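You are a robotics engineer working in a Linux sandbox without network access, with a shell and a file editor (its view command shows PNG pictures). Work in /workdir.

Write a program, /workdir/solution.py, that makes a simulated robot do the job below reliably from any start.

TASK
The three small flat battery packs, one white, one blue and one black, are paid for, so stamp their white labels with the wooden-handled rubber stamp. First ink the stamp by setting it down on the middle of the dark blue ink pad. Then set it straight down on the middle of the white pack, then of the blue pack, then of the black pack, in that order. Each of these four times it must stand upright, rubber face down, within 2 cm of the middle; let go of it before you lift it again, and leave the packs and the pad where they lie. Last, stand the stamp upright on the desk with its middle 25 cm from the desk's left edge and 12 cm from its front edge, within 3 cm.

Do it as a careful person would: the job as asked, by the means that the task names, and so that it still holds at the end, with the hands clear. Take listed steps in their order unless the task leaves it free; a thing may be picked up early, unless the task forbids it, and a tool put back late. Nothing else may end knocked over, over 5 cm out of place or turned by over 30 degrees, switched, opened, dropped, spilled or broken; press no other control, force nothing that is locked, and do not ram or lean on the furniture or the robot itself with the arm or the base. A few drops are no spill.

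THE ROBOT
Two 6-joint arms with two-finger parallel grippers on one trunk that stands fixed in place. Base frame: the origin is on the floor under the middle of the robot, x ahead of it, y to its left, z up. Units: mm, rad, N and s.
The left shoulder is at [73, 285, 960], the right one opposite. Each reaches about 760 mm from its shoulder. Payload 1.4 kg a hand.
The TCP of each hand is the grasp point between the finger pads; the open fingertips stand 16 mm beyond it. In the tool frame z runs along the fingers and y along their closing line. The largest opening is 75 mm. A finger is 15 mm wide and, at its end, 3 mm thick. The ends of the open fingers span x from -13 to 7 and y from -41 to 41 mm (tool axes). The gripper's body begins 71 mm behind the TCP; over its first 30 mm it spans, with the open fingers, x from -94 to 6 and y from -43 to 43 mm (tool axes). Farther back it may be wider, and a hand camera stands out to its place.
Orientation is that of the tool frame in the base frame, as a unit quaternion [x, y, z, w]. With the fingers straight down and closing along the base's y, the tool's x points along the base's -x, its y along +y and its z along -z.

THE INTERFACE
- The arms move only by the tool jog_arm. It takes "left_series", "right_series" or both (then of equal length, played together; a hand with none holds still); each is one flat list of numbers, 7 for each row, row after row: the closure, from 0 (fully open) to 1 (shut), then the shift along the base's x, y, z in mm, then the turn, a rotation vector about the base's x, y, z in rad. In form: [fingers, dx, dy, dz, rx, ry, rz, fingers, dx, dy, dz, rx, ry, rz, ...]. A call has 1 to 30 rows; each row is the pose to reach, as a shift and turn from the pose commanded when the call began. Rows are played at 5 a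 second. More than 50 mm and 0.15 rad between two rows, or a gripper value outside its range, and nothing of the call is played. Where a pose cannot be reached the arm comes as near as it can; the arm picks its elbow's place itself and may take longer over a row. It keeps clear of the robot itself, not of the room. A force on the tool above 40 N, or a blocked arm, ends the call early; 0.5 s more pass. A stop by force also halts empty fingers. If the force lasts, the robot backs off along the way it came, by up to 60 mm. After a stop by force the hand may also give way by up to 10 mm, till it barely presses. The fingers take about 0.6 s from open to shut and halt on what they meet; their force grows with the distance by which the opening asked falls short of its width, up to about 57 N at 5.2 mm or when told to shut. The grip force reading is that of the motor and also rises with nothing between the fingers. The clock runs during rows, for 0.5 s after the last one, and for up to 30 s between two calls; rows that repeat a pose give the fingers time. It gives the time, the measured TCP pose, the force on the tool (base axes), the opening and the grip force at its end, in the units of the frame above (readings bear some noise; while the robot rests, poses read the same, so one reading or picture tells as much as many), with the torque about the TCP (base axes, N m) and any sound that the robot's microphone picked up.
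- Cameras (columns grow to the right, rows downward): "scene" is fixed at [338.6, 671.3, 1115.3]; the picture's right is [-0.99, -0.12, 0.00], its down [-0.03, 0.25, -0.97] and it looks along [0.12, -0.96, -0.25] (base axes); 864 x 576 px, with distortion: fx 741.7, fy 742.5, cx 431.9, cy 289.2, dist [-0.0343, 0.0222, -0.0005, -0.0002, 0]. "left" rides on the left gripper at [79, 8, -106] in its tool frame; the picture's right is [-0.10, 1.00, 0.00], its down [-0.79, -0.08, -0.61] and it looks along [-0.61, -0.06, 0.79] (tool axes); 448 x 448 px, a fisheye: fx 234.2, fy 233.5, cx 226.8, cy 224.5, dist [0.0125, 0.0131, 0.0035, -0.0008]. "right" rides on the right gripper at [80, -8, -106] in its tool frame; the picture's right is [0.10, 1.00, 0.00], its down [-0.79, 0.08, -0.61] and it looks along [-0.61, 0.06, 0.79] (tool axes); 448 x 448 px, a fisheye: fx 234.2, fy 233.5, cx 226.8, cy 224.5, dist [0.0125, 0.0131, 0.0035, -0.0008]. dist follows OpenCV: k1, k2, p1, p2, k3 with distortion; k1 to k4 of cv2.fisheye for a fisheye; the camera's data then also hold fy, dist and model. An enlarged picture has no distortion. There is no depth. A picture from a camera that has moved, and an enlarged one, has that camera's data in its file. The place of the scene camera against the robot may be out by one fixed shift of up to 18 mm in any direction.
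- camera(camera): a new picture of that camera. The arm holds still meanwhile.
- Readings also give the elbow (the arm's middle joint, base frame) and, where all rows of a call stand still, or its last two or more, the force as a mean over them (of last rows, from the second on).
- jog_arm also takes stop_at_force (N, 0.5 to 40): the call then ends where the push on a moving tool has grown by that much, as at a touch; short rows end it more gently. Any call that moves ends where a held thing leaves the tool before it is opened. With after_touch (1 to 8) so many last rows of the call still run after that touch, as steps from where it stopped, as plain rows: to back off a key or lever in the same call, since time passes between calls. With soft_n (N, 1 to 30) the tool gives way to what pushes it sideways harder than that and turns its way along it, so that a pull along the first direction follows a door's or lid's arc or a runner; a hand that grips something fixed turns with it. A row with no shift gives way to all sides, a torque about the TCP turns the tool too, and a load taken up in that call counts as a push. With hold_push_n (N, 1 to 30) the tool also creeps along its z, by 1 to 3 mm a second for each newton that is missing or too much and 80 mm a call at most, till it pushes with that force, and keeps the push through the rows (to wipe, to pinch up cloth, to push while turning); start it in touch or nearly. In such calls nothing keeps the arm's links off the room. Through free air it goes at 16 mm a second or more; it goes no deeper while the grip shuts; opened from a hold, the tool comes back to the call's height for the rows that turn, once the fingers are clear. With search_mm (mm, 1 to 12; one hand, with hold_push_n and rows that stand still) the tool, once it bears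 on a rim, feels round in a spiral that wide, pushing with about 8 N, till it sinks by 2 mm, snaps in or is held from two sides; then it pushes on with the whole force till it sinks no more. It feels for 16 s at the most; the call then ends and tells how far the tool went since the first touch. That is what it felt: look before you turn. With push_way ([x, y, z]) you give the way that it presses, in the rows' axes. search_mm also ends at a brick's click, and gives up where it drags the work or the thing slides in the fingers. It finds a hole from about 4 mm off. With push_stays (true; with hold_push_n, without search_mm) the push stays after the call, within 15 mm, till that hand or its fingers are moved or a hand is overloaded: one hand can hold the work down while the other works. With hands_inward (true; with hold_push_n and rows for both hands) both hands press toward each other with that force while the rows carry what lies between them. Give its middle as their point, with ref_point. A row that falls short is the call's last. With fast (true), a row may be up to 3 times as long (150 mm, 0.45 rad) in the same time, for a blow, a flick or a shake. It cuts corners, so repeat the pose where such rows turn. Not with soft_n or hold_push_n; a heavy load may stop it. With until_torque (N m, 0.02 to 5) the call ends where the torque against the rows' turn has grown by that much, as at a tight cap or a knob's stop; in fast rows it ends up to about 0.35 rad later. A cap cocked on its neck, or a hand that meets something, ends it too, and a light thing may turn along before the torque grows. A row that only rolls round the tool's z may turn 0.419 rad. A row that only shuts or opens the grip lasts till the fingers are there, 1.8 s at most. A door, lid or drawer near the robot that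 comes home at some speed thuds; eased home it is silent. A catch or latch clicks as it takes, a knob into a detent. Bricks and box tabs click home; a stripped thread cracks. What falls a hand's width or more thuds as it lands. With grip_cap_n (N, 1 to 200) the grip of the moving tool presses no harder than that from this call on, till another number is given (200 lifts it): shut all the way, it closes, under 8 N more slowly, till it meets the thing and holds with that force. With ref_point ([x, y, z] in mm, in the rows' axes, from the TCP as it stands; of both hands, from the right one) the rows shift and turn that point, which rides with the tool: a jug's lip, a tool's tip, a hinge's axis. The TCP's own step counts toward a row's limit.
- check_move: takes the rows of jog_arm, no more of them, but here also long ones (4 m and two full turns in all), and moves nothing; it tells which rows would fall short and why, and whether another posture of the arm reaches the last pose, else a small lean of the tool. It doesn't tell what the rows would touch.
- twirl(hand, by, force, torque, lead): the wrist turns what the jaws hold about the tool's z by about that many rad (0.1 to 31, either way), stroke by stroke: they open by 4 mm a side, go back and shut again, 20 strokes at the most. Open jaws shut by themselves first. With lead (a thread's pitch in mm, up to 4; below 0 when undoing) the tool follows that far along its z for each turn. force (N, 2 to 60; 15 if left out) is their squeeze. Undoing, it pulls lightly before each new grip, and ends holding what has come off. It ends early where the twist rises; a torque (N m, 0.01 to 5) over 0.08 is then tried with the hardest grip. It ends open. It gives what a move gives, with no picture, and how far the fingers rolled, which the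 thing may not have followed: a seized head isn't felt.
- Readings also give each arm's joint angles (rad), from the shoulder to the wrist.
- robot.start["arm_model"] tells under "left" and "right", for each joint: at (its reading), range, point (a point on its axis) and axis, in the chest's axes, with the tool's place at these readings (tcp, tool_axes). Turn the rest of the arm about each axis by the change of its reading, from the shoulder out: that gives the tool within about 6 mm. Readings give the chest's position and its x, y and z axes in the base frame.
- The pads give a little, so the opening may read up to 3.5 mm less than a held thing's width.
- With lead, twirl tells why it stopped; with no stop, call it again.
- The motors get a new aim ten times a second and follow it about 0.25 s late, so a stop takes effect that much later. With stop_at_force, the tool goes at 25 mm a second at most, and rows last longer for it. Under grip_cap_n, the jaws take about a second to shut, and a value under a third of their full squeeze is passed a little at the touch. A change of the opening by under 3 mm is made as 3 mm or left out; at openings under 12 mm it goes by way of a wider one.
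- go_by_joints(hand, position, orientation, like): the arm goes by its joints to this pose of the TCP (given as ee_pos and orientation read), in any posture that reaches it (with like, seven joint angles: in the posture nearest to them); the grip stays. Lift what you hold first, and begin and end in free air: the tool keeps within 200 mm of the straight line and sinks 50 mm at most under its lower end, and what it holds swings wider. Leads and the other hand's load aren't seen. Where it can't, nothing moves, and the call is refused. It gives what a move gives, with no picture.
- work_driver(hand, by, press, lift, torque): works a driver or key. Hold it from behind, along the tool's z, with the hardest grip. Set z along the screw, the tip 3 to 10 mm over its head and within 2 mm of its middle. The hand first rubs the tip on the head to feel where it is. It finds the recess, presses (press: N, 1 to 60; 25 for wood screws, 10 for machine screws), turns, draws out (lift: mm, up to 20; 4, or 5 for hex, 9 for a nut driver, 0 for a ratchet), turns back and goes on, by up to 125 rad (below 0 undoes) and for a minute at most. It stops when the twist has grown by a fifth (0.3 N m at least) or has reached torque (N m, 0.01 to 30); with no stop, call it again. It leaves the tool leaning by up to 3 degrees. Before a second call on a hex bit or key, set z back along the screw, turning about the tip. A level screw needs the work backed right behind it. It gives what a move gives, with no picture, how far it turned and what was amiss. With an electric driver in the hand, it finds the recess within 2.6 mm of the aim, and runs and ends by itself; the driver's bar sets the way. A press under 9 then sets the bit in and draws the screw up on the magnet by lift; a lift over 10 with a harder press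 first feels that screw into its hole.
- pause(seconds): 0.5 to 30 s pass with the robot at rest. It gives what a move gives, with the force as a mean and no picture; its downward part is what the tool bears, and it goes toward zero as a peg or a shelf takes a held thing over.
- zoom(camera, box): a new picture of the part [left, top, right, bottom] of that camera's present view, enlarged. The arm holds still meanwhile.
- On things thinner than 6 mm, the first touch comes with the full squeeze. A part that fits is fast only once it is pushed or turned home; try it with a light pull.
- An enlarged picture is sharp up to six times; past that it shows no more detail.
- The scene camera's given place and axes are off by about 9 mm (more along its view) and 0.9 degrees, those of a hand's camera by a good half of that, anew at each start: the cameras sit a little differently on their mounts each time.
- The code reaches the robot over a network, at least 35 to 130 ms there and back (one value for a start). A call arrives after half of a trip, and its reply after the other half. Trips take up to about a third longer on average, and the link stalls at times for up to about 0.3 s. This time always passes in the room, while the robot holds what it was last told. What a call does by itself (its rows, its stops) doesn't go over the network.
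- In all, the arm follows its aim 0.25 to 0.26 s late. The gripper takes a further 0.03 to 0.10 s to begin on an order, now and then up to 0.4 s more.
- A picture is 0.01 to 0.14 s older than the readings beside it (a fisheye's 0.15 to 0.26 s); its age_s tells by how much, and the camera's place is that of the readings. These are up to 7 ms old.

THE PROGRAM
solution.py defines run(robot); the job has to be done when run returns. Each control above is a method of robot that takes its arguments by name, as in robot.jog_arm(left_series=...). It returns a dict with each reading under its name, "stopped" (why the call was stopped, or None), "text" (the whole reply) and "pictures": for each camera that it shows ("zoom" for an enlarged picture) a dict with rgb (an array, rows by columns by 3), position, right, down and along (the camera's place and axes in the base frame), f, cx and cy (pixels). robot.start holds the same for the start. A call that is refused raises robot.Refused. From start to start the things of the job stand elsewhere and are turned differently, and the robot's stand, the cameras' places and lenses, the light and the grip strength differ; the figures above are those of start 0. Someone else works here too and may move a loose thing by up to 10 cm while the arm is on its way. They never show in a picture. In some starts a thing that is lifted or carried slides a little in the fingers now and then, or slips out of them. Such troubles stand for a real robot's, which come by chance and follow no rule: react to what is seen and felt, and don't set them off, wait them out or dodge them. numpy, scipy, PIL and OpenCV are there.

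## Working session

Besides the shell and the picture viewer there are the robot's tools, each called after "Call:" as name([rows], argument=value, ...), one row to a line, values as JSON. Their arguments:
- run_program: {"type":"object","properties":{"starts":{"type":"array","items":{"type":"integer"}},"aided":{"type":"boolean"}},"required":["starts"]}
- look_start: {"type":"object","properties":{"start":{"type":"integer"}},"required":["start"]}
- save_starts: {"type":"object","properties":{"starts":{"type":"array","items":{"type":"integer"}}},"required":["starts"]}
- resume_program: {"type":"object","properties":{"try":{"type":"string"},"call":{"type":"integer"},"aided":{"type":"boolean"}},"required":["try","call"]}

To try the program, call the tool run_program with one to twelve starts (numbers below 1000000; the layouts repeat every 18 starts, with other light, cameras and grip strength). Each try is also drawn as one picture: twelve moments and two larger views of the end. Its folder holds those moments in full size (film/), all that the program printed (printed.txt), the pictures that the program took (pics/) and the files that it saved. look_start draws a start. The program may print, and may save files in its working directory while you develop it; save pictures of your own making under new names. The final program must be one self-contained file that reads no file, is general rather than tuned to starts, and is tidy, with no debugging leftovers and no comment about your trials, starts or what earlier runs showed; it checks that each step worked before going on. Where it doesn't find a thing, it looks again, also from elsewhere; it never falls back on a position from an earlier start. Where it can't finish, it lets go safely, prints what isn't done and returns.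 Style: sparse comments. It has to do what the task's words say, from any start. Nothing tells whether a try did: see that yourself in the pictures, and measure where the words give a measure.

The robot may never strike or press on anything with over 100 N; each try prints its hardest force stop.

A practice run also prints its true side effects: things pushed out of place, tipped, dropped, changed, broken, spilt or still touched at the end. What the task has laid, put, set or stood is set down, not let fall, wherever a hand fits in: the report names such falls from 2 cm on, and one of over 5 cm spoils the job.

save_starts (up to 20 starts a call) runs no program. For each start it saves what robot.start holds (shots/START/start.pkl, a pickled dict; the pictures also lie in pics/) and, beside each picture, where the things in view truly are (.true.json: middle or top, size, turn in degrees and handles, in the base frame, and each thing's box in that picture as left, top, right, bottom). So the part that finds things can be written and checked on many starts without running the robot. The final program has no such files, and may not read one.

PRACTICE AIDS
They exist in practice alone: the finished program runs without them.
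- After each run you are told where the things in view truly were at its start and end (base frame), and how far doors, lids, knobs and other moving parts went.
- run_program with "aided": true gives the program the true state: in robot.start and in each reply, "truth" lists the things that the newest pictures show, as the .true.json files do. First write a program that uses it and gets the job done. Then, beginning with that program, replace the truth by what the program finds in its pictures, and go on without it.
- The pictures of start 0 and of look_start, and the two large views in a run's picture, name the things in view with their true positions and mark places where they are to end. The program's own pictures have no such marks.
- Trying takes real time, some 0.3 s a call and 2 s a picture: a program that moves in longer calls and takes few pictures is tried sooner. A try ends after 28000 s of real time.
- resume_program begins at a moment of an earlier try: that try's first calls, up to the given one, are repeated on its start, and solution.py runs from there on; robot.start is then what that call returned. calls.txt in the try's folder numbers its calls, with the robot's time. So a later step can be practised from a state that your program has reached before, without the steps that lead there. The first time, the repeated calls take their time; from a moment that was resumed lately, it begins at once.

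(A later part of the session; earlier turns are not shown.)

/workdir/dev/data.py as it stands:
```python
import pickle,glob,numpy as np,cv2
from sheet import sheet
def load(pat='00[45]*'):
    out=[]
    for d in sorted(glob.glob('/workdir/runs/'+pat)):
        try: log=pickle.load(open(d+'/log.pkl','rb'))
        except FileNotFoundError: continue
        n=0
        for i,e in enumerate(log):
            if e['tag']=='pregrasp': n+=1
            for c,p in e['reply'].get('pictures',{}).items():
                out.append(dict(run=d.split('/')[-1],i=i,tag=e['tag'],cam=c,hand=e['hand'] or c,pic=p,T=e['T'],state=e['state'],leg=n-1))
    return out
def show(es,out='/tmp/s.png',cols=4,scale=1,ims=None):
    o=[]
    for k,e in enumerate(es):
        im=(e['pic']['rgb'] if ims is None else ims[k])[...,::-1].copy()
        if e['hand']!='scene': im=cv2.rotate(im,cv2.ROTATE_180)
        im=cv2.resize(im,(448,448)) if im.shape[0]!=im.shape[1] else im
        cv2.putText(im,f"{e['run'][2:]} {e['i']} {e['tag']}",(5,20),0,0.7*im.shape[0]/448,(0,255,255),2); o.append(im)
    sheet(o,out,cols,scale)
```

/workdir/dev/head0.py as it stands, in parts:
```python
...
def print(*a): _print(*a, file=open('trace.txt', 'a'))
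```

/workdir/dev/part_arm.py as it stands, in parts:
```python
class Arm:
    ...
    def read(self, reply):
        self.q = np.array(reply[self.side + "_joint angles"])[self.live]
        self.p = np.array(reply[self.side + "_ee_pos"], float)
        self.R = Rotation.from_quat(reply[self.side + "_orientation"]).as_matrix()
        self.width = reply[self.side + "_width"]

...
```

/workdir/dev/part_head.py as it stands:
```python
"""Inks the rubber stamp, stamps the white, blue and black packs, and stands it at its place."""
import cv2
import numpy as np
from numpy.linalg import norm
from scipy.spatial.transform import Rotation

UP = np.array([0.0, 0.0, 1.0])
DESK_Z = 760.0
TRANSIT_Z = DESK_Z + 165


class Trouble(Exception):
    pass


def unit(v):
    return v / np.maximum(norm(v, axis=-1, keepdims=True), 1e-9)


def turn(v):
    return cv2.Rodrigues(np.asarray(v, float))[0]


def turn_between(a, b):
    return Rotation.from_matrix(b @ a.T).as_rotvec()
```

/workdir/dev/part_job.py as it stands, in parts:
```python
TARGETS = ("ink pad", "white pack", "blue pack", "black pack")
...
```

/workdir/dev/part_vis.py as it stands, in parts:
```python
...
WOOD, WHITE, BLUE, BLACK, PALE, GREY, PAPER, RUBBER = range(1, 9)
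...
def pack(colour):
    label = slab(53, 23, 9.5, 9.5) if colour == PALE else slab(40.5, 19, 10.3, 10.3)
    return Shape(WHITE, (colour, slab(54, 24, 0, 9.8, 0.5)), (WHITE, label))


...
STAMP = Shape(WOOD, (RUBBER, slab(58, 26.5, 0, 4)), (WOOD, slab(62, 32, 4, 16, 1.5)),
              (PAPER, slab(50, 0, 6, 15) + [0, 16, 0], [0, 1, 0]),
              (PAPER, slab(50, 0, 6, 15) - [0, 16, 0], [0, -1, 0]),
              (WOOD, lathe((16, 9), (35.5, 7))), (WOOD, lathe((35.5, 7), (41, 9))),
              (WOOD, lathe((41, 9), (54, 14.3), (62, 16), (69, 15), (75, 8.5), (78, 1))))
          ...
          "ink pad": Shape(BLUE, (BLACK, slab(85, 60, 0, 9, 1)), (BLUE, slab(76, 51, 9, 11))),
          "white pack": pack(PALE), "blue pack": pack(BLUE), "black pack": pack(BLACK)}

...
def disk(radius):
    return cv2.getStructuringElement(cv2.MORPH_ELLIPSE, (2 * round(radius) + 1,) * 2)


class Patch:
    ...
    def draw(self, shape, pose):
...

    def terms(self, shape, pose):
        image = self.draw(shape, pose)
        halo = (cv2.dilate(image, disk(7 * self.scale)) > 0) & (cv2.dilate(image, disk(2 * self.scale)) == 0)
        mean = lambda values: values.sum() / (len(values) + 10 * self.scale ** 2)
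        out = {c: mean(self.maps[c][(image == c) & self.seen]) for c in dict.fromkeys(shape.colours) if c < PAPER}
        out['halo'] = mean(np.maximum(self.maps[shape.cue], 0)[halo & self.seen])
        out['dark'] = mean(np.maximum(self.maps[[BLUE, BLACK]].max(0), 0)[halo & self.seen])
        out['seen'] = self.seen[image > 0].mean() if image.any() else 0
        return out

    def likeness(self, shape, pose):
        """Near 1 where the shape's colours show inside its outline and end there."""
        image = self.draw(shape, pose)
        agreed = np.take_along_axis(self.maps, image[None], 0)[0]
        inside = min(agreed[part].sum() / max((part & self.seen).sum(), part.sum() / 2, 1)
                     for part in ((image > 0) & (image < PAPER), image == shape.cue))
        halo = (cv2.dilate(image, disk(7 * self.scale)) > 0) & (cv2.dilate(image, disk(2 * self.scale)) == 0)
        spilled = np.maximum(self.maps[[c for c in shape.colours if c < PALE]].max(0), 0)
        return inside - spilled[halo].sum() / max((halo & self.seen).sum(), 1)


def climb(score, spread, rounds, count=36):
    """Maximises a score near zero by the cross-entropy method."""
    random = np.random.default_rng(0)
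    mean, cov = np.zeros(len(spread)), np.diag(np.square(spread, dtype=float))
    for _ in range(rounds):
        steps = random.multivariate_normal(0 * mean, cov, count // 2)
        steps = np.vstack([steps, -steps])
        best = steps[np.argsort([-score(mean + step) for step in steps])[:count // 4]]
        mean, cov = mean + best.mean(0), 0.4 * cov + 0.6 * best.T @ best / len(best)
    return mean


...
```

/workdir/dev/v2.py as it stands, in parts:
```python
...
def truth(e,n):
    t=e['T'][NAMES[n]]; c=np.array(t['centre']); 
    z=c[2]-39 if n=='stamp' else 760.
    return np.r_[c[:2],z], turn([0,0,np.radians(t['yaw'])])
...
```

```bash
cd /workdir/dev; cp part_vis.py part_vis_old.py; cp part_job.py part_job_old.py; cp part_arm.py part_arm_old.py
cat > t29.py <<'E'
from t27 import *
O=pickle.load(open('/tmp/o27.pkl','rb'))
M={'white':'white pack','blue':'blue pack','grey':'black pack'}
def like(f): return min(f['all'],f['cue'])-f['halo']
rows=[]
for k,(c,o) in enumerate(zip(W,O)):
    m=max(M,key=lambda m:like(o[m])); rows.append((k,c['who'],M[m],like(o[m]),o[m],c))
print('true ones, low or wrong')
for k,who,m,l,f,c in rows:
    if who!='-' and (who!=m or l<0.35): print(k,c['run'],c['vi'],c['hand'],who,'->',m,round(l,2),{a:round(b,2) for a,b in f.items()})
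print('false ones, high')
for k,who,m,l,f,c in rows:
    if who=='-' and l>0.0: print(k,c['run'],c['vi'],c['hand'],who,'->',m,round(l,2),{a:round(b,2) for a,b in f.items()}, np.round(c['p']), [round(norm((truth(c,n)[0]-c['p'])[:2])) for n in TARGETS[1:]])
print(len(rows),sum(r[1]!='-' for r in rows))
E
python t29.py
```

```text
true ones, low or wrong
31 014_start1010 2 left blue pack -> blue pack 0.07 {'body': 0.12, 'cue': 0.46, 'all': 0.27, 'halo': 0.2, 'hseen': 1.0, 'text': 0.1, 'seen': 1.0, 'z': np.float64(-12.93), 'dist': np.float64(517.31), 'd': np.float64(4.37)}
33 014_start1010 2 left white pack -> black pack -1.07 {'body': -0.98, 'cue': -0.91, 'all': -0.96, 'halo': 0.11, 'hseen': 1.0, 'text': 0.03, 'seen': 1.0, 'z': np.float64(-60.98), 'dist': np.float64(685.18), 'd': np.float64(104.61)}
119 014_start2004 2 left white pack -> white pack 0.07 {'body': -0.39, 'cue': 0.43, 'all': 0.19, 'halo': 0.12, 'hseen': 1.0, 'text': 0.08, 'seen': 1.0, 'z': np.float64(-17.91), 'dist': np.float64(514.7), 'd': np.float64(13.02)}
121 014_start2004 2 left blue pack -> blue pack 0.1 {'body': 0.28, 'cue': 0.11, 'all': 0.2, 'halo': 0.01, 'hseen': 1.0, 'text': 0.06, 'seen': 1.0, 'z': np.float64(-12.68), 'dist': np.float64(611.16), 'd': np.float64(7.77)}
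163 014_start2007 1 right black pack -> black pack 0.28 {'body': 0.74, 'cue': 0.28, 'all': 0.48, 'halo': 0.0, 'hseen': 1.0, 'text': 0.14, 'seen': 1.0, 'z': np.float64(-10.34), 'dist': np.float64(346.34), 'd': np.float64(10.33)}
164 014_start2007 1 right white pack -> white pack 0.33 {'body': 0.28, 'cue': 0.4, 'all': 0.37, 'halo': 0.03, 'hseen': 1.0, 'text': 0.12, 'seen': 1.0, 'z': np.float64(-17.44), 'dist': np.float64(423.48), 'd': np.float64(22.82)}
209 014_start2009 2 left white pack -> white pack -0.0 {'body': -0.12, 'cue': 0.27, 'all': 0.09, 'halo': 0.09, 'hseen': 0.82, 'text': 0.09, 'seen': 0.85, 'z': np.float64(-8.68), 'dist': np.float64(555.39), 'd': np.float64(28.65)}
210 014_start2009 2 left blue pack -> blue pack 0.14 {'body': 0.15, 'cue': 0.47, 'all': 0.3, 'halo': 0.15, 'hseen': 1.0, 'text': 0.11, 'seen': 1.0, 'z': np.float64(-13.84), 'dist': np.float64(554.97), 'd': np.float64(3.07)}
262 015_start2012 2 left white pack -> white pack -0.03 {'body': 0.25, 'cue': 0.17, 'all': 0.2, 'halo': 0.19, 'hseen': 0.87, 'text': 0.06, 'seen': 0.91, 'z': np.float64(-4.11), 'dist': np.float64(543.85), 'd': np.float64(32.31)}
290 015_start2014 1 right white pack -> white pack 0.33 {'body': -0.1, 'cue': 0.92, 'all': 0.6, 'halo': 0.27, 'hseen': 1.0, 'text': 0.09, 'seen': 1.0, 'z': np.float64(-5.75), 'dist': np.float64(498.16), 'd': np.float64(20.29)}
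341 015_start2016 2 left blue pack -> white pack -0.48 {'body': 0.28, 'cue': -0.27, 'all': -0.03, 'halo': 0.21, 'hseen': 1.0, 'text': 0.03, 'seen': 1.0, 'z': np.float64(-7.98), 'dist': np.float64(693.0), 'd': np.float64(45.22)}
358 015_start2017 2 left white pack -> white pack -0.76 {'body': 0.21, 'cue': -0.69, 'all': -0.01, 'halo': 0.07, 'hseen': 1.0, 'text': 0.05, 'seen': 1.0, 'z': np.float64(-18.17), 'dist': np.float64(690.24), 'd': np.float64(67.23)}
371 015_start2018 2 left blue pack -> blue pack 0.1 {'body': 0.03, 'cue': 0.67, 'all': 0.32, 'halo': 0.22, 'hseen': 1.0, 'text': 0.12, 'seen': 1.0, 'z': np.float64(-8.83), 'dist': np.float64(518.43), 'd': np.float64(6.48)}
375 015_start2018 2 left white pack -> blue pack -0.89 {'body': -0.71, 'cue': -0.62, 'all': -0.68, 'halo': 0.21, 'hseen': 1.0, 'text': 0.07, 'seen': 1.0, 'z': np.float64(-45.63), 'dist': np.float64(660.73), 'd': np.float64(70.29)}
390 015_start2019 2 left blue pack -> blue pack 0.24 {'body': 0.51, 'cue': 0.31, 'all': 0.42, 'halo': 0.07, 'hseen': 1.0, 'text': 0.12, 'seen': 1.0, 'z': np.float64(-5.7), 'dist': np.float64(538.24), 'd': np.float64(11.71)}
392 015_start2019 2 left white pack -> black pack -0.76 {'body': -0.63, 'cue': -0.56, 'all': -0.61, 'halo': 0.15, 'hseen': 1.0, 'text': 0.08, 'seen': 1.0, 'z': np.float64(-36.34), 'dist': np.float64(651.32), 'd': np.float64(65.83)}
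false ones, high
5 014_start1009 1 right - -> white pack 0.25 {'body': 0.29, 'cue': 0.38, 'all': 0.36, 'halo': 0.11, 'hseen': 0.93, 'text': 0.01, 'seen': 1.0, 'z': np.float64(19.54), 'dist': np.float64(607.28), 'd': np.float64(23.2)} [366. 342. 760.] [639, 482, 635]
6 014_start1009 1 right - -> white pack 0.17 {'body': 0.44, 'cue': 0.17, 'all': 0.27, 'halo': 0.01, 'hseen': 1.0, 'text': 0.0, 'seen': 1.0, 'z': np.float64(19.32), 'dist': np.float64(459.37), 'd': np.float64(17.08)} [ 576. -468.  760.] [200, 370, 236]
8 014_start1009 1 right - -> white pack 0.28 {'body': 0.42, 'cue': 0.99, 'all': 0.85, 'halo': 0.57, 'hseen': 1.0, 'text': 0.01, 'seen': 1.0, 'z': np.float64(45.33), 'dist': np.float64(466.17), 'd': np.float64(84.92)} [736.   8. 760.] [331, 359, 435]
16 014_start1009 2 right - -> white pack 0.06 {'body': 0.19, 'cue': 0.4, 'all': 0.32, 'halo': 0.26, 'hseen': 0.18, 'text': 0.02, 'seen': 0.22, 'z': np.float64(-6.7), 'dist': np.float64(535.15), 'd': np.float64(97.31)} [ 676. -562.  760.] [317, 502, 373]
23 014_start1010 1 right - -> white pack 0.15 {'body': 0.43, 'cue': 0.38, 'all': 0.41, 'halo': 0.24, 'hseen': 1.0, 'text': 0.02, 'seen': 1.0, 'z': np.float64(46.87), 'dist': np.float64(564.55), 'd': np.float64(12.76)} [ 818. -266.  760.] [296, 370, 443]
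27 014_start1010 2 left - -> black pack 0.05 {'body': 0.01, 'cue': 0.62, 'all': 0.15, 'halo': 0.1, 'hseen': 1.0, 'text': 0.05, 'seen': 1.0, 'z': np.float64(-5.57), 'dist': np.float64(944.25), 'd': np.float64(27.53)} [ 620. -620.  760.] [342, 442, 479]
32 014_start1010 2 left - -> white pack 0.25 {'body': 0.42, 'cue': 0.52, 'all': 0.48, 'halo': 0.23, 'hseen': 1.0, 'text': 0.02, 'seen': 1.0, 'z': np.float64(35.56), 'dist': np.float64(671.51), 'd': np.float64(44.27)} [ 764. -252.  760.] [244, 315, 388]
53 014_start2000 2 right - -> white pack 0.26 {'body': 0.45, 'cue': 1.0, 'all': 0.86, 'halo': 0.59, 'hseen': 1.0, 'text': 0.01, 'seen': 1.0, 'z': np.float64(40.34), 'dist': np.float64(497.97), 'd': np.float64(107.24)} [668.  48. 760.] [370, 337, 385]
58 014_start2001 1 right - -> black pack 0.0 {'body': 0.9, 'cue': 0.92, 'all': 0.91, 'halo': 0.9, 'hseen': 0.81, 'text': 0.12, 'seen': 0.98, 'z': np.float64(21.2), 'dist': np.float64(684.38), 'd': np.float64(63.41)} [726. 334. 760.] [606, 510, 456]
60 014_start2001 1 right - -> white pack 0.27 {'body': 0.49, 'cue': 0.92, 'all': 0.8, 'halo': 0.53, 'hseen': 0.85, 'text': 0.02, 'seen': 0.99, 'z': np.float64(35.67), 'dist': np.float64(458.43), 'd': np.float64(89.8)} [626. 104. 760.] [356, 259, 206]
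62 014_start2001 1 right - -> white pack 0.27 {'body': 0.5, 'cue': 0.85, 'all': 0.76, 'halo': 0.49, 'hseen': 1.0, 'text': 0.0, 'seen': 1.0, 'z': np.float64(71.6), 'dist': np.float64(477.69), 'd': np.float64(43.76)} [ 776. -250.  760.] [259, 264, 311]
68 014_start2001 2 right - -> white pack 0.31 {'body': 0.23, 'cue': 0.89, 'all': 0.73, 'halo': 0.42, 'hseen': 1.0, 'text': 0.02, 'seen': 1.0, 'z': np.float64(47.86), 'dist': np.float64(458.94), 'd': np.float64(90.62)} [698. -82. 760.] [237, 172, 178]
69 014_start2001 2 right - -> white pack 0.05 {'body': 0.34, 'cue': 0.75, 'all': 0.64, 'halo': 0.6, 'hseen': 1.0, 'text': 0.02, 'seen': 1.0, 'z': np.float64(53.64), 'dist': np.float64(435.23), 'd': np.float64(69.54)} [ 678. -146.  760.] [184, 142, 174]
74 014_start2002 1 right - -> white pack 0.22 {'body': 0.5, 'cue': 1.0, 'all': 0.86, 'halo': 0.64, 'hseen': 1.0, 'text': 0.02, 'seen': 1.0, 'z': np.float64(41.53), 'dist': np.float64(752.24), 'd': np.float64(103.41)} [788. 450. 760.] [679, 689, 643]
76 014_start2002 1 right - -> white pack 0.2 {'body': 0.5, 'cue': 1.0, 'all': 0.84, 'halo': 0.65, 'hseen': 1.0, 'text': 0.02, 'seen': 1.0, 'z': np.float64(39.09), 'dist': np.float64(740.78), 'd': np.float64(76.29)} [720. 450. 760.] [663, 666, 613]
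79 014_start2002 1 right - -> white pack 0.3 {'body': 0.37, 'cue': 1.0, 'all': 0.84, 'halo': 0.55, 'hseen': 1.0, 'text': 0.01, 'seen': 1.0, 'z': np.float64(47.55), 'dist': np.float64(463.88), 'd': np.float64(35.96)} [688.  16. 760.] [236, 263, 248]
80 014_start2002 1 right - -> white pack 0.25 {'body': 0.4, 'cue': 1.0, 'all': 0.83, 'halo': 0.59, 'hseen': 1.0, 'text': 0.01, 'seen': 1.0, 'z': np.float64(34.18), 'dist': np.float64(486.58), 'd': np.float64(64.47)} [736.  16. 760.] [258, 297, 290]
86 014_start2002 2 right - -> white pack 0.26 {'body': 0.5, 'cue': 1.0, 'all': 0.86, 'halo': 0.6, 'hseen': 0.9, 'text': 0.02, 'seen': 1.0, 'z': np.float64(43.58), 'dist': np.float64(648.27), 'd': np.float64(78.62)} [720. 450. 760.] [663, 666, 613]
87 014_start2002 2 right - -> white pack 0.51 {'body': 0.45, 'cue': 0.98, 'all': 0.8, 'halo': 0.29, 'hseen': 0.9, 'text': 0.01, 'seen': 1.0, 'z': np.float64(29.69), 'dist': np.float64(475.72), 'd': np.float64(60.2)} [724. 118. 760.] [344, 366, 338]
88 014_start2002 2 right - -> white pack 0.33 {'body': 0.31, 'cue': 0.99, 'all': 0.81, 'halo': 0.48, 'hseen': 1.0, 'text': 0.01, 'seen': 1.0, 'z': np.float64(31.75), 'dist': np.float64(447.66), 'd': np.float64(61.54)} [726.  20. 760.] [256, 292, 283]
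89 014_start2002 2 right - -> white pack 0.31 {'body': 0.26, 'cue': 0.95, 'all': 0.75, 'halo': 0.44, 'hseen': 1.0, 'text': 0.01, 'seen': 1.0, 'z': np.float64(51.11), 'dist': np.float64(416.39), 'd': np.float64(37.22)} [678.  18. 760.] [234, 258, 240]
95 014_start2003 1 right - -> white pack 0.22 {'body': 0.46, 'cue': 0.99, 'all': 0.84, 'halo': 0.61, 'hseen': 1.0, 'text': 0.01, 'seen': 1.0, 'z': np.float64(24.8), 'dist': np.float64(493.31), 'd': np.float64(47.86)} [710.  16. 760.] [209, 190, 279]
96 014_start2003 1 right - -> white pack 0.29 {'body': 0.44, 'cue': 1.0, 'all': 0.87, 'halo': 0.58, 'hseen': 0.98, 'text': 0.01, 'seen': 1.0, 'z': np.float64(50.72), 'dist': np.float64(451.22), 'd': np.float64(37.06)} [668.  14. 760.] [195, 156, 240]
97 014_start2003 1 right - -> white pack 0.2 {'body': 0.45, 'cue': 0.93, 'all': 0.82, 'halo': 0.62, 'hseen': 1.0, 'text': 0.02, 'seen': 1.0, 'z': np.float64(45.59), 'dist': np.float64(442.21), 'd': np.float64(87.77)} [756. -98. 760.] [148, 202, 303]
104 014_start2003 2 right - -> white pack 0.34 {'body': 0.31, 'cue': 0.98, 'all': 0.82, 'halo': 0.48, 'hseen': 0.84, 'text': 0.01, 'seen': 1.0, 'z': np.float64(17.51), 'dist': np.float64(471.92), 'd': np.float64(40.56)} [718.  26. 760.] [221, 202, 290]
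105 014_start2003 2 right - -> white pack 0.48 {'body': 0.4, 'cue': 0.97, 'all': 0.82, 'halo': 0.35, 'hseen': 0.83, 'text': 0.01, 'seen': 1.0, 'z': np.float64(33.43), 'dist': np.float64(446.3), 'd': np.float64(15.58)} [674.  22. 760.] [204, 166, 249]
106 014_start2003 2 right - -> white pack 0.11 {'body': 0.47, 'cue': 1.0, 'all': 0.84, 'halo': 0.73, 'hseen': 1.0, 'text': 0.0, 'seen': 1.0, 'z': np.float64(67.56), 'dist': np.float64(594.23), 'd': np.float64(90.23)} [670. 428. 760.] [607, 533, 563]
107 014_start2003 2 right - -> white pack 0.22 {'body': 0.47, 'cue': 0.43, 'all': 0.44, 'halo': 0.21, 'hseen': 0.9, 'text': 0.0, 'seen': 1.0, 'z': np.float64(36.36), 'dist': np.float64(572.96), 'd': np.float64(70.48)} [538. 434. 760.] [619, 526, 533]
112 014_start2004 1 right - -> black pack 0.05 {'body': 0.94, 'cue': 0.38, 'all': 0.71, 'halo': 0.33, 'hseen': 0.8, 'text': 0.01, 'seen': 0.98, 'z': np.float64(26.89), 'dist': np.float64(505.62), 'd': np.float64(92.81)} [ 560. -450.  760.] [334, 187, 249]
113 014_start2004 1 right - -> white pack 0.26 {'body': 0.5, 'cue': 1.0, 'all': 0.89, 'halo': 0.63, 'hseen': 0.96, 'text': 0.01, 'seen': 1.0, 'z': np.float64(54.16), 'dist': np.float64(406.74), 'd': np.float64(84.4)} [618.  62. 760.] [201, 378, 416]
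114 014_start2004 1 right - -> white pack 0.21 {'body': 0.38, 'cue': 1.0, 'all': 0.85, 'halo': 0.64, 'hseen': 1.0, 'text': 0.01, 'seen': 1.0, 'z': np.float64(42.31), 'dist': np.float64(421.09), 'd': np.float64(67.12)} [674. -24. 760.] [174, 332, 390]
115 014_start2004 1 right - -> white pack 0.02 {'body': 0.5, 'cue': 0.55, 'all': 0.53, 'halo': 0.51, 'hseen': 1.0, 'text': 0.0, 'seen': 1.0, 'z': np.float64(53.2), 'dist': np.float64(553.35), 'd': np.float64(13.41)} [ 828. -284.  760.] [343, 358, 449]
116 014_start2004 1 right - -> white pack 0.28 {'body': 0.45, 'cue': 0.99, 'all': 0.87, 'halo': 0.59, 'hseen': 1.0, 'text': 0.02, 'seen': 1.0, 'z': np.float64(68.5), 'dist': np.float64(381.87), 'd': np.float64(54.48)} [632. -28. 760.] [138, 305, 356]
120 014_start2004 2 left - -> white pack 0.24 {'body': 0.49, 'cue': 1.0, 'all': 0.86, 'halo': 0.61, 'hseen': 1.0, 'text': 0.0, 'seen': 1.0, 'z': np.float64(64.12), 'dist': np.float64(455.98), 'd': np.float64(153.23)} [796. 400. 760.] [583, 760, 797]
122 014_start2004 2 left - -> white pack 0.28 {'body': 0.34, 'cue': 0.74, 'all': 0.61, 'halo': 0.33, 'hseen': 0.83, 'text': 0.03, 'seen': 0.98, 'z': np.float64(44.96), 'dist': np.float64(511.43), 'd': np.float64(50.84)} [ 636. -160.  760.] [116, 208, 283]
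123 014_start2004 2 left - -> white pack 0.36 {'body': 0.43, 'cue': 1.0, 'all': 0.86, 'halo': 0.5, 'hseen': 0.99, 'text': 0.01, 'seen': 1.0, 'z': np.float64(60.21), 'dist': np.float64(379.5), 'd': np.float64(91.11)} [656.  78. 760.] [234, 409, 452]
124 014_start2004 2 left - -> white pack 0.38 {'body': 0.47, 'cue': 1.0, 'all': 0.87, 'halo': 0.5, 'hseen': 1.0, 'text': 0.01, 'seen': 1.0, 'z': np.float64(66.55), 'dist': np.float64(370.55), 'd': np.float64(55.36)} [614.  76. 760.] [212, 390, 426]
125 014_start2004 2 left - -> white pack 0.26 {'body': 0.5, 'cue': 1.0, 'all': 0.88, 'halo': 0.62, 'hseen': 1.0, 'text': 0.01, 'seen': 1.0, 'z': np.float64(50.65), 'dist': np.float64(403.22), 'd': np.float64(106.04)} [660. -16. 760.] [167, 330, 385]
130 014_start2005 1 right - -> white pack 0.09 {'body': 0.46, 'cue': 0.92, 'all': 0.81, 'halo': 0.72, 'hseen': 0.92, 'text': 0.02, 'seen': 1.0, 'z': np.float64(35.28), 'dist': np.float64(484.01), 'd': np.float64(84.32)} [ 792. -134.  760.] [179, 335, 361]
131 014_start2005 1 right - -> white pack 0.25 {'body': 0.46, 'cue': 1.0, 'all': 0.86, 'halo': 0.6, 'hseen': 1.0, 'text': 0.01, 'seen': 1.0, 'z': np.float64(57.92), 'dist': np.float64(459.25), 'd': np.float64(48.56)} [698. -12. 760.] [97, 332, 301]
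132 014_start2005 1 right - -> white pack 0.24 {'body': 0.46, 'cue': 1.0, 'all': 0.86, 'halo': 0.63, 'hseen': 1.0, 'text': 0.01, 'seen': 1.0, 'z': np.float64(47.11), 'dist': np.float64(477.91), 'd': np.float64(84.0)} [748.  -8. 760.] [141, 369, 348]
134 014_start2005 1 right - -> white pack 0.17 {'body': 0.2, 'cue': 0.91, 'all': 0.7, 'halo': 0.53, 'hseen': 1.0, 'text': 0.02, 'seen': 1.0, 'z': np.float64(46.56), 'dist': np.float64(441.13), 'd': np.float64(66.28)} [ 732. -188.  760.] [158, 259, 302]
141 014_start2005 2 right - -> white pack 0.25 {'body': 0.34, 'cue': 0.99, 'all': 0.81, 'halo': 0.56, 'hseen': 1.0, 'text': 0.01, 'seen': 1.0, 'z': np.float64(49.48), 'dist': np.float64(524.93), 'd': np.float64(49.32)} [704. -20. 760.] [97, 330, 303]
143 014_start2005 2 right - -> white pack 0.17 {'body': 0.3, 'cue': 0.96, 'all': 0.82, 'halo': 0.65, 'hseen': 1.0, 'text': 0.02, 'seen': 1.0, 'z': np.float64(31.71), 'dist': np.float64(521.09), 'd': np.float64(88.9)} [ 796. -132.  760.] [182, 339, 365]
146 014_start2006 1 right - -> white pack 0.38 {'body': 0.02, 'cue': 0.88, 'all': 0.69, 'halo': 0.32, 'hseen': 0.83, 'text': 0.01, 'seen': 1.0, 'z': np.float64(6.95), 'dist': np.float64(501.49), 'd': np.float64(16.27)} [ 740. -154.  760.] [218, 133, 209]
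148 014_start2006 1 right - -> white pack 0.2 {'body': 0.34, 'cue': 0.67, 'all': 0.57, 'halo': 0.38, 'hseen': 1.0, 'text': 0.02, 'seen': 1.0, 'z': np.float64(24.74), 'dist': np.float64(471.83), 'd': np.float64(38.11)} [ 742. -208.  760.] [248, 93, 219]
< truncated lines 65-109 >
...0.87, 'halo': 0.6, 'hseen': 1.0, 'text': 0.01, 'seen': 1.0, 'z': np.float64(57.39), 'dist': np.float64(417.12), 'd': np.float64(81.44)} [686.  -2. 760.] [180, 231, 263]
267 015_start2012 2 left - -> white pack 0.21 {'body': 0.5, 'cue': 1.0, 'all': 0.84, 'halo': 0.63, 'hseen': 1.0, 'text': 0.01, 'seen': 1.0, 'z': np.float64(56.71), 'dist': np.float64(399.81), 'd': np.float64(93.38)} [708.  98. 760.] [276, 333, 317]
273 015_start2013 1 right - -> white pack 0.13 {'body': 0.28, 'cue': 0.93, 'all': 0.77, 'halo': 0.64, 'hseen': 0.95, 'text': 0.03, 'seen': 1.0, 'z': np.float64(51.17), 'dist': np.float64(487.53), 'd': np.float64(73.96)} [ 806. -148.  760.] [280, 224, 302]
287 015_start2013 2 right - -> white pack 0.26 {'body': 0.5, 'cue': 1.0, 'all': 0.86, 'halo': 0.6, 'hseen': 1.0, 'text': 0.01, 'seen': 1.0, 'z': np.float64(55.98), 'dist': np.float64(591.84), 'd': np.float64(60.52)} [742.  64. 760.] [210, 266, 368]
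291 015_start2014 1 right - -> white pack 0.08 {'body': 0.22, 'cue': 0.92, 'all': 0.74, 'halo': 0.66, 'hseen': 1.0, 'text': 0.02, 'seen': 1.0, 'z': np.float64(44.62), 'dist': np.float64(454.45), 'd': np.float64(107.98)} [ 788. -200.  760.] [159, 235, 251]
293 015_start2014 1 right - -> white pack 0.28 {'body': 0.5, 'cue': 1.0, 'all': 0.84, 'halo': 0.56, 'hseen': 1.0, 'text': 0.01, 'seen': 1.0, 'z': np.float64(43.06), 'dist': np.float64(464.73), 'd': np.float64(85.7)} [702.  10. 760.] [340, 376, 222]
294 015_start2014 1 right - -> white pack 0.25 {'body': 0.49, 'cue': 1.0, 'all': 0.85, 'halo': 0.6, 'hseen': 1.0, 'text': 0.01, 'seen': 1.0, 'z': np.float64(37.84), 'dist': np.float64(478.14), 'd': np.float64(64.65)} [746. -78. 760.] [257, 308, 214]
295 015_start2014 1 right - -> white pack 0.22 {'body': 0.5, 'cue': 1.0, 'all': 0.86, 'halo': 0.64, 'hseen': 1.0, 'text': 0.01, 'seen': 1.0, 'z': np.float64(33.23), 'dist': np.float64(486.75), 'd': np.float64(85.15)} [740.  12. 760.] [345, 389, 252]
296 015_start2014 1 right - -> white pack 0.08 {'body': 0.28, 'cue': 0.91, 'all': 0.73, 'halo': 0.65, 'hseen': 1.0, 'text': 0.02, 'seen': 1.0, 'z': np.float64(50.11), 'dist': np.float64(445.9), 'd': np.float64(61.66)} [ 730. -192.  760.] [142, 202, 193]
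299 015_start2014 2 right - -> white pack 0.25 {'body': 0.5, 'cue': 1.0, 'all': 0.9, 'halo': 0.65, 'hseen': 1.0, 'text': 0.01, 'seen': 1.0, 'z': np.float64(52.77), 'dist': np.float64(489.28), 'd': np.float64(73.45)} [520. 332. 760.] [685, 693, 478]
300 015_start2014 2 right - -> white pack 0.38 {'body': 0.49, 'cue': 1.0, 'all': 0.85, 'halo': 0.47, 'hseen': 1.0, 'text': 0.01, 'seen': 1.0, 'z': np.float64(40.09), 'dist': np.float64(446.33), 'd': np.float64(76.61)} [742. -74. 760.] [260, 310, 211]
301 015_start2014 2 right - -> white pack 0.29 {'body': 0.5, 'cue': 1.0, 'all': 0.88, 'halo': 0.59, 'hseen': 1.0, 'text': 0.01, 'seen': 1.0, 'z': np.float64(72.28), 'dist': np.float64(399.11), 'd': np.float64(93.4)} [700.  14. 760.] [344, 380, 223]
302 015_start2014 2 right - -> white pack 0.23 {'body': 0.5, 'cue': 1.0, 'all': 0.87, 'halo': 0.64, 'hseen': 1.0, 'text': 0.01, 'seen': 1.0, 'z': np.float64(38.42), 'dist': np.float64(452.27), 'd': np.float64(80.64)} [736.  16. 760.] [348, 391, 251]
303 015_start2014 2 right - -> white pack 0.23 {'body': 0.5, 'cue': 1.0, 'all': 0.88, 'halo': 0.65, 'hseen': 1.0, 'text': 0.01, 'seen': 1.0, 'z': np.float64(60.24), 'dist': np.float64(525.39), 'd': np.float64(64.35)} [606. 328. 760.] [664, 683, 477]
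304 015_start2014 2 right - -> white pack 0.24 {'body': 0.5, 'cue': 1.0, 'all': 0.88, 'halo': 0.64, 'hseen': 1.0, 'text': 0.01, 'seen': 1.0, 'z': np.float64(56.76), 'dist': np.float64(422.81), 'd': np.float64(62.65)} [706. -76. 760.] [254, 295, 177]
305 015_start2014 2 right - -> white pack 0.13 {'body': 0.36, 'cue': 0.91, 'all': 0.78, 'halo': 0.65, 'hseen': 1.0, 'text': 0.02, 'seen': 1.0, 'z': np.float64(31.2), 'dist': np.float64(503.59), 'd': np.float64(69.09)} [ 790. -210.  760.] [152, 230, 255]
311 015_start2015 1 right - -> white pack 0.05 {'body': 0.15, 'cue': 0.66, 'all': 0.51, 'halo': 0.47, 'hseen': 0.99, 'text': 0.02, 'seen': 1.0, 'z': np.float64(18.87), 'dist': np.float64(489.02), 'd': np.float64(57.37)} [ 770. -234.  760.] [210, 271, 249]
312 015_start2015 1 right - -> white pack 0.12 {'body': 0.12, 'cue': 0.84, 'all': 0.64, 'halo': 0.52, 'hseen': 0.95, 'text': 0.02, 'seen': 1.0, 'z': np.float64(31.39), 'dist': np.float64(469.45), 'd': np.float64(31.81)} [ 726. -202.  760.] [194, 238, 198]
314 015_start2015 1 right - -> white pack 0.22 {'body': 0.48, 'cue': 0.99, 'all': 0.87, 'halo': 0.64, 'hseen': 1.0, 'text': 0.02, 'seen': 1.0, 'z': np.float64(56.67), 'dist': np.float64(444.96), 'd': np.float64(49.86)} [710. -74. 760.] [291, 296, 201]
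320 015_start2015 2 right - -> white pack 0.24 {'body': 0.04, 'cue': 0.94, 'all': 0.69, 'halo': 0.45, 'hseen': 0.83, 'text': 0.01, 'seen': 1.0, 'z': np.float64(19.64), 'dist': np.float64(532.72), 'd': np.float64(42.32)} [ 772. -170.  760.] [249, 292, 241]
321 015_start2015 2 right - -> white pack 0.29 {'body': 0.07, 'cue': 0.51, 'all': 0.39, 'halo': 0.1, 'hseen': 0.6, 'text': 0.01, 'seen': 0.74, 'z': np.float64(9.63), 'dist': np.float64(550.02), 'd': np.float64(9.15)} [ 754. -238.  760.] [194, 255, 235]
322 015_start2015 2 right - -> white pack 0.33 {'body': 0.42, 'cue': 1.0, 'all': 0.87, 'halo': 0.53, 'hseen': 1.0, 'text': 0.01, 'seen': 1.0, 'z': np.float64(49.7), 'dist': np.float64(511.59), 'd': np.float64(52.05)} [726. -72. 760.] [300, 309, 216]
323 015_start2015 2 right - -> white pack 0.3 {'body': 0.5, 'cue': 1.0, 'all': 0.86, 'halo': 0.56, 'hseen': 1.0, 'text': 0.01, 'seen': 1.0, 'z': np.float64(40.73), 'dist': np.float64(527.98), 'd': np.float64(77.65)} [764. -70. 760.] [321, 339, 252]
338 015_start2016 2 left - -> white pack 0.34 {'body': 0.37, 'cue': 0.99, 'all': 0.82, 'halo': 0.48, 'hseen': 1.0, 'text': 0.01, 'seen': 1.0, 'z': np.float64(51.5), 'dist': np.float64(432.94), 'd': np.float64(87.4)} [706.  28. 760.] [369, 366, 403]
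339 015_start2016 2 left - -> white pack 0.26 {'body': 0.3, 'cue': 0.97, 'all': 0.78, 'halo': 0.52, 'hseen': 1.0, 'text': 0.01, 'seen': 1.0, 'z': np.float64(44.99), 'dist': np.float64(449.8), 'd': np.float64(31.44)} [666.  24. 760.] [360, 349, 376]
340 015_start2016 2 left - -> white pack 0.23 {'body': 0.48, 'cue': 0.95, 'all': 0.8, 'halo': 0.57, 'hseen': 1.0, 'text': 0.04, 'seen': 1.0, 'z': np.float64(50.7), 'dist': np.float64(462.58), 'd': np.float64(74.15)} [678. -72. 760.] [266, 264, 310]
343 015_start2017 1 right - -> white pack 0.28 {'body': 0.43, 'cue': 1.0, 'all': 0.89, 'halo': 0.61, 'hseen': 0.81, 'text': 0.01, 'seen': 0.98, 'z': np.float64(54.92), 'dist': np.float64(517.25), 'd': np.float64(52.64)} [362. 288. 760.] [589, 428, 582]
346 015_start2017 1 right - -> white pack 0.13 {'body': 0.36, 'cue': 0.96, 'all': 0.85, 'halo': 0.72, 'hseen': 1.0, 'text': 0.01, 'seen': 1.0, 'z': np.float64(53.67), 'dist': np.float64(415.52), 'd': np.float64(113.4)} [ 768. -132.  760.] [254, 360, 383]
347 015_start2017 1 right - -> white pack 0.26 {'body': 0.14, 'cue': 0.87, 'all': 0.67, 'halo': 0.42, 'hseen': 0.73, 'text': 0.01, 'seen': 0.95, 'z': np.float64(24.5), 'dist': np.float64(488.32), 'd': np.float64(97.83)} [ 544. -432.  760.] [163, 324, 188]
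348 015_start2017 1 right - -> white pack 0.25 {'body': 0.24, 'cue': 0.89, 'all': 0.7, 'halo': 0.45, 'hseen': 1.0, 'text': 0.01, 'seen': 1.0, 'z': np.float64(26.21), 'dist': np.float64(433.69), 'd': np.float64(35.61)} [ 696. -186.  760.] [164, 292, 295]
349 015_start2017 1 right - -> white pack 0.2 {'body': 0.48, 'cue': 1.0, 'all': 0.86, 'halo': 0.67, 'hseen': 1.0, 'text': 0.01, 'seen': 1.0, 'z': np.float64(43.58), 'dist': np.float64(460.2), 'd': np.float64(80.4)} [732.   4. 760.] [326, 354, 429]
350 015_start2017 1 right - -> white pack 0.32 {'body': 0.5, 'cue': 1.0, 'all': 0.85, 'halo': 0.53, 'hseen': 1.0, 'text': 0.01, 'seen': 1.0, 'z': np.float64(69.74), 'dist': np.float64(409.17), 'd': np.float64(69.47)} [674.  -2. 760.] [293, 299, 385]
355 015_start2017 2 left - -> white pack 0.11 {'body': 0.49, 'cue': 1.0, 'all': 0.87, 'halo': 0.76, 'hseen': 1.0, 'text': 0.01, 'seen': 1.0, 'z': np.float64(65.31), 'dist': np.float64(454.09), 'd': np.float64(142.41)} [768. 400. 760.] [702, 647, 774]
356 015_start2017 2 left - -> white pack 0.19 {'body': 0.29, 'cue': 0.82, 'all': 0.67, 'halo': 0.48, 'hseen': 0.93, 'text': 0.01, 'seen': 1.0, 'z': np.float64(13.52), 'dist': np.float64(630.4), 'd': np.float64(52.7)} [ 734. -228.  760.] [185, 338, 320]
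357 015_start2017 2 left - -> white pack 0.11 {'body': 0.19, 'cue': 0.73, 'all': 0.58, 'halo': 0.47, 'hseen': 0.78, 'text': 0.02, 'seen': 0.93, 'z': np.float64(26.52), 'dist': np.float64(587.3), 'd': np.float64(21.11)} [ 676. -178.  760.] [152, 271, 280]
359 015_start2017 2 left - -> white pack 0.35 {'body': 0.5, 'cue': 1.0, 'all': 0.87, 'halo': 0.52, 'hseen': 1.0, 'text': 0.01, 'seen': 1.0, 'z': np.float64(74.59), 'dist': np.float64(379.47), 'd': np.float64(68.15)} [632.  62. 760.] [340, 300, 412]
367 015_start2018 1 right - -> white pack 0.14 {'body': 0.39, 'cue': 0.99, 'all': 0.85, 'halo': 0.71, 'hseen': 0.87, 'text': 0.01, 'seen': 0.99, 'z': np.float64(53.16), 'dist': np.float64(425.72), 'd': np.float64(94.63)} [618.  90. 760.] [394, 344, 380]
369 015_start2018 2 left - -> black pack 0.13 {'body': 0.09, 'cue': 0.66, 'all': 0.23, 'halo': 0.1, 'hseen': 1.0, 'text': 0.09, 'seen': 1.0, 'z': np.float64(-3.62), 'dist': np.float64(950.74), 'd': np.float64(17.99)} [ 622. -630.  760.] [352, 452, 489]
376 015_start2018 2 left - -> white pack 0.27 {'body': 0.45, 'cue': 0.7, 'all': 0.62, 'halo': 0.35, 'hseen': 1.0, 'text': 0.02, 'seen': 1.0, 'z': np.float64(28.95), 'dist': np.float64(692.34), 'd': np.float64(40.02)} [ 764. -254.  760.] [244, 315, 388]
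379 015_start2019 1 right - -> white pack 0.6 {'body': 0.44, 'cue': 0.97, 'all': 0.84, 'halo': 0.23, 'hseen': 0.69, 'text': 0.01, 'seen': 0.98, 'z': np.float64(36.44), 'dist': np.float64(570.51), 'd': np.float64(7.72)} [348. 282. 760.] [544, 461, 394]
384 015_start2019 1 right - -> white pack 0.2 {'body': 0.5, 'cue': 1.0, 'all': 0.83, 'halo': 0.63, 'hseen': 1.0, 'text': 0.01, 'seen': 1.0, 'z': np.float64(33.78), 'dist': np.float64(704.76), 'd': np.float64(51.83)} [562. 450. 760.] [686, 590, 525]
385 015_start2019 1 right - -> white pack 0.41 {'body': 0.5, 'cue': 1.0, 'all': 0.88, 'halo': 0.47, 'hseen': 0.93, 'text': 0.01, 'seen': 0.99, 'z': np.float64(29.07), 'dist': np.float64(458.99), 'd': np.float64(93.69)} [628. 108. 760.] [361, 264, 211]
391 015_start2019 2 left - -> white pack 0.13 {'body': 0.5, 'cue': 0.98, 'all': 0.85, 'halo': 0.72, 'hseen': 0.88, 'text': 0.0, 'seen': 1.0, 'z': np.float64(65.64), 'dist': np.float64(435.63), 'd': np.float64(100.9)} [672. 450. 760.] [702, 604, 545]
393 015_start2019 2 left - -> white pack 0.25 {'body': 0.5, 'cue': 1.0, 'all': 0.86, 'halo': 0.61, 'hseen': 1.0, 'text': 0.01, 'seen': 1.0, 'z': np.float64(82.59), 'dist': np.float64(358.67), 'd': np.float64(78.79)} [638. 116. 760.] [371, 275, 223]
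394 015_start2019 2 left - -> white pack 0.37 {'body': 0.5, 'cue': 1.0, 'all': 0.86, 'halo': 0.5, 'hseen': 1.0, 'text': 0.01, 'seen': 1.0, 'z': np.float64(50.53), 'dist': np.float64(418.45), 'd': np.float64(105.55)} [692.  20. 760.] [309, 223, 196]
395 015_start2019 2 left - -> white pack 0.25 {'body': 0.49, 'cue': 1.0, 'all': 0.87, 'halo': 0.62, 'hseen': 1.0, 'text': 0.01, 'seen': 1.0, 'z': np.float64(55.24), 'dist': np.float64(415.48), 'd': np.float64(67.42)} [644.  18. 760.] [283, 191, 154]
399 015_start2020 1 right - -> white pack 0.12 {'body': 0.49, 'cue': 1.0, 'all': 0.85, 'halo': 0.73, 'hseen': 1.0, 'text': 0.0, 'seen': 1.0, 'z': np.float64(37.42), 'dist': np.float64(709.02), 'd': np.float64(51.72)} [576. 450. 760.] [651, 637, 571]
401 015_start2020 1 right - -> white pack 0.27 {'body': 0.46, 'cue': 1.0, 'all': 0.87, 'halo': 0.59, 'hseen': 1.0, 'text': 0.01, 'seen': 1.0, 'z': np.float64(33.32), 'dist': np.float64(495.7), 'd': np.float64(57.37)} [726.  12. 760.] [250, 287, 279]
402 015_start2020 1 right - -> white pack 0.25 {'body': 0.47, 'cue': 0.98, 'all': 0.84, 'halo': 0.59, 'hseen': 0.97, 'text': 0.02, 'seen': 1.0, 'z': np.float64(56.88), 'dist': np.float64(455.89), 'd': np.float64(46.74)} [684.  12. 760.] [230, 257, 242]
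412 015_start2020 2 right - -> white pack 0.29 {'body': 0.45, 'cue': 0.99, 'all': 0.85, 'halo': 0.56, 'hseen': 1.0, 'text': 0.02, 'seen': 1.0, 'z': np.float64(64.92), 'dist': np.float64(505.15), 'd': np.float64(70.37)} [698.   4. 760.] [229, 261, 250]
413 015_start2020 2 right - -> white pack 0.47 {'body': 0.33, 'cue': 0.97, 'all': 0.78, 'halo': 0.31, 'hseen': 1.0, 'text': 0.01, 'seen': 1.0, 'z': np.float64(24.55), 'dist': np.float64(571.11), 'd': np.float64(49.17)} [736.   4. 760.] [248, 289, 285]
419 015_start2021 1 right - -> white pack 0.21 {'body': 0.5, 'cue': 1.0, 'all': 0.83, 'halo': 0.62, 'hseen': 0.98, 'text': 0.02, 'seen': 1.0, 'z': np.float64(38.51), 'dist': np.float64(637.91), 'd': np.float64(63.4)} [408. 424. 760.] [642, 536, 518]
420 015_start2021 1 right - -> white pack 0.26 {'body': 0.43, 'cue': 0.99, 'all': 0.85, 'halo': 0.59, 'hseen': 1.0, 'text': 0.01, 'seen': 1.0, 'z': np.float64(34.38), 'dist': np.float64(474.8), 'd': np.float64(61.43)} [712.  18. 760.] [212, 193, 281]
422 015_start2021 1 right - -> white pack 0.28 {'body': 0.34, 'cue': 0.99, 'all': 0.84, 'halo': 0.56, 'hseen': 1.0, 'text': 0.01, 'seen': 1.0, 'z': np.float64(38.8), 'dist': np.float64(466.14), 'd': np.float64(27.07)} [670.  14. 760.] [196, 157, 242]
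427 015_start2021 2 right - -> white pack 0.3 {'body': 0.3, 'cue': 0.99, 'all': 0.8, 'halo': 0.51, 'hseen': 0.98, 'text': 0.01, 'seen': 1.0, 'z': np.float64(29.81), 'dist': np.float64(452.66), 'd': np.float64(58.8)} [722.  26. 760.] [223, 205, 294]
428 015_start2021 2 right - -> white pack 0.21 {'body': 0.5, 'cue': 1.0, 'all': 0.84, 'halo': 0.63, 'hseen': 0.96, 'text': 0.02, 'seen': 1.0, 'z': np.float64(52.4), 'dist': np.float64(605.63), 'd': np.float64(70.11)} [652. 426. 760.] [604, 527, 555]
429 015_start2021 2 right - -> white pack 0.39 {'body': 0.5, 'cue': 0.99, 'all': 0.83, 'halo': 0.43, 'hseen': 0.93, 'text': 0.01, 'seen': 1.0, 'z': np.float64(24.75), 'dist': np.float64(465.44), 'd': np.float64(69.4)} [710. 120. 760.] [308, 263, 333]
430 015_start2021 2 right - -> white pack 0.31 {'body': 0.24, 'cue': 0.95, 'all': 0.75, 'halo': 0.44, 'hseen': 0.94, 'text': 0.01, 'seen': 1.0, 'z': np.float64(51.77), 'dist': np.float64(417.17), 'd': np.float64(39.97)} [676.  22. 760.] [205, 167, 250]
431 015_start2021 2 right - -> white pack 0.41 {'body': 0.49, 'cue': 0.99, 'all': 0.83, 'halo': 0.42, 'hseen': 0.93, 'text': 0.02, 'seen': 0.99, 'z': np.float64(38.01), 'dist': np.float64(444.14), 'd': np.float64(50.62)} [666. 116. 760.] [296, 236, 298]
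432 133
```

```bash
cd /workdir/dev; python - <<'E'
import re
s=open('part_vis.py').read()
s=s.replace('"black pack": pack(BLACK)}','"black pack": pack(GREY)}')
a=s.index('    def terms(self'); b=s.index('def climb(')
s=s[:a]+'''    def likeness(self, shape, pose):
        """Near 1 where the shape's colours show inside its outline and end there."""
        def mean(values, part):
            return values[part & self.seen].sum() / max((part & self.seen).sum(), part.sum() / 2, 1)

        image = self.draw(shape, pose)
        agreed = np.take_along_axis(self.maps, image[None], 0)[0]
        signs = [mean(agreed, (image > 0) & (image < PAPER)), mean(agreed, image == shape.cue)]
        if shape.cue == WHITE:
            grey, pen = np.nan_to_num(self.rgb.mean(2)), disk(1.5 * self.scale)
            lettering = 1 - grey / np.maximum(cv2.morphologyEx(grey, cv2.MORPH_CLOSE, pen), 1)
            signs.append(10 * mean(lettering, cv2.erode(np.uint8(image == WHITE), pen) > 0) - 0.1)
        halo = (cv2.dilate(image, disk(7 * self.scale)) > 0) & (cv2.dilate(image, disk(2 * self.scale)) == 0)
        strays = [WOOD] if shape is STAMP else [WOOD, WHITE, BLUE, GREY]
        self.signs = signs + [mean(np.maximum(self.maps[strays].max(0), 0), halo)]
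        return min(signs) - mean(np.maximum(self.maps[strays].max(0), 0), halo)


'''+s[b:]
open('part_vis.py','w').write(s)
E
cat > t30.py <<'E'
from v2 import *
def confs(pat):
    out=[]
    for d in sorted(glob.glob('/workdir/runs/'+pat)):
        try: log=pickle.load(open(d+'/log.pkl','rb'))
        except Exception: continue
        mounts={}
        for i,e in enumerate(log[:1500]):
            if e['tag']=='note' and e['note'][0]=='mount': mounts[e['note'][1]]=e['note'][2]
            if e['tag']=='note' and e['note'][0]=='confirm':
                z=log[i-1]; 
                if 'zoom' not in z['reply'].get('pictures',{}): continue
                _,name,guess,pose,l,terms=e['note'][:6]
                held=[x for x in log[max(0,i-12):i] if x['tag']=='note' and x['note'][0]=='held']
                out.append(dict(run=d.split('/')[-1],i=i,tag=z['tag'],name=name,guess=guess,pose=pose,l=l,hand=z['hand'],state=z['state'],pic=z['reply']['pictures']['zoom'],mount=mounts[z['hand']],prev=log[i-3:i]))
    return out
if __name__=='__main__':
    C=confs('013_start1000'); 
    for c in C: print(c['i'],c['tag'],c['name'],round(c['l'],2),[x['tag'] for x in c['prev']])
    print(open('/workdir/runs/013_start1000/trace.txt').read()[:5000])
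E
python t30.py | cut -c1-170
```

```text
Traceback (most recent call last):
  File "/workdir/dev/t30.py", line 18, in <module>
    C=confs('013_start1000');
  File "/workdir/dev/t30.py", line 15, in confs
    out.append(dict(run=d.split('/')[-1],i=i,tag=z['tag'],name=name,guess=guess,pose=pose,l=l,hand=z['hand'],state=z['state'],pic=z['reply']['pictures']['zoom'],mount=mounts[z['hand']],prev=log[i-3:i]))
                                                                                                                                                                       ~~~~~~^^^^^^^^^^^
KeyError: 'left'
```

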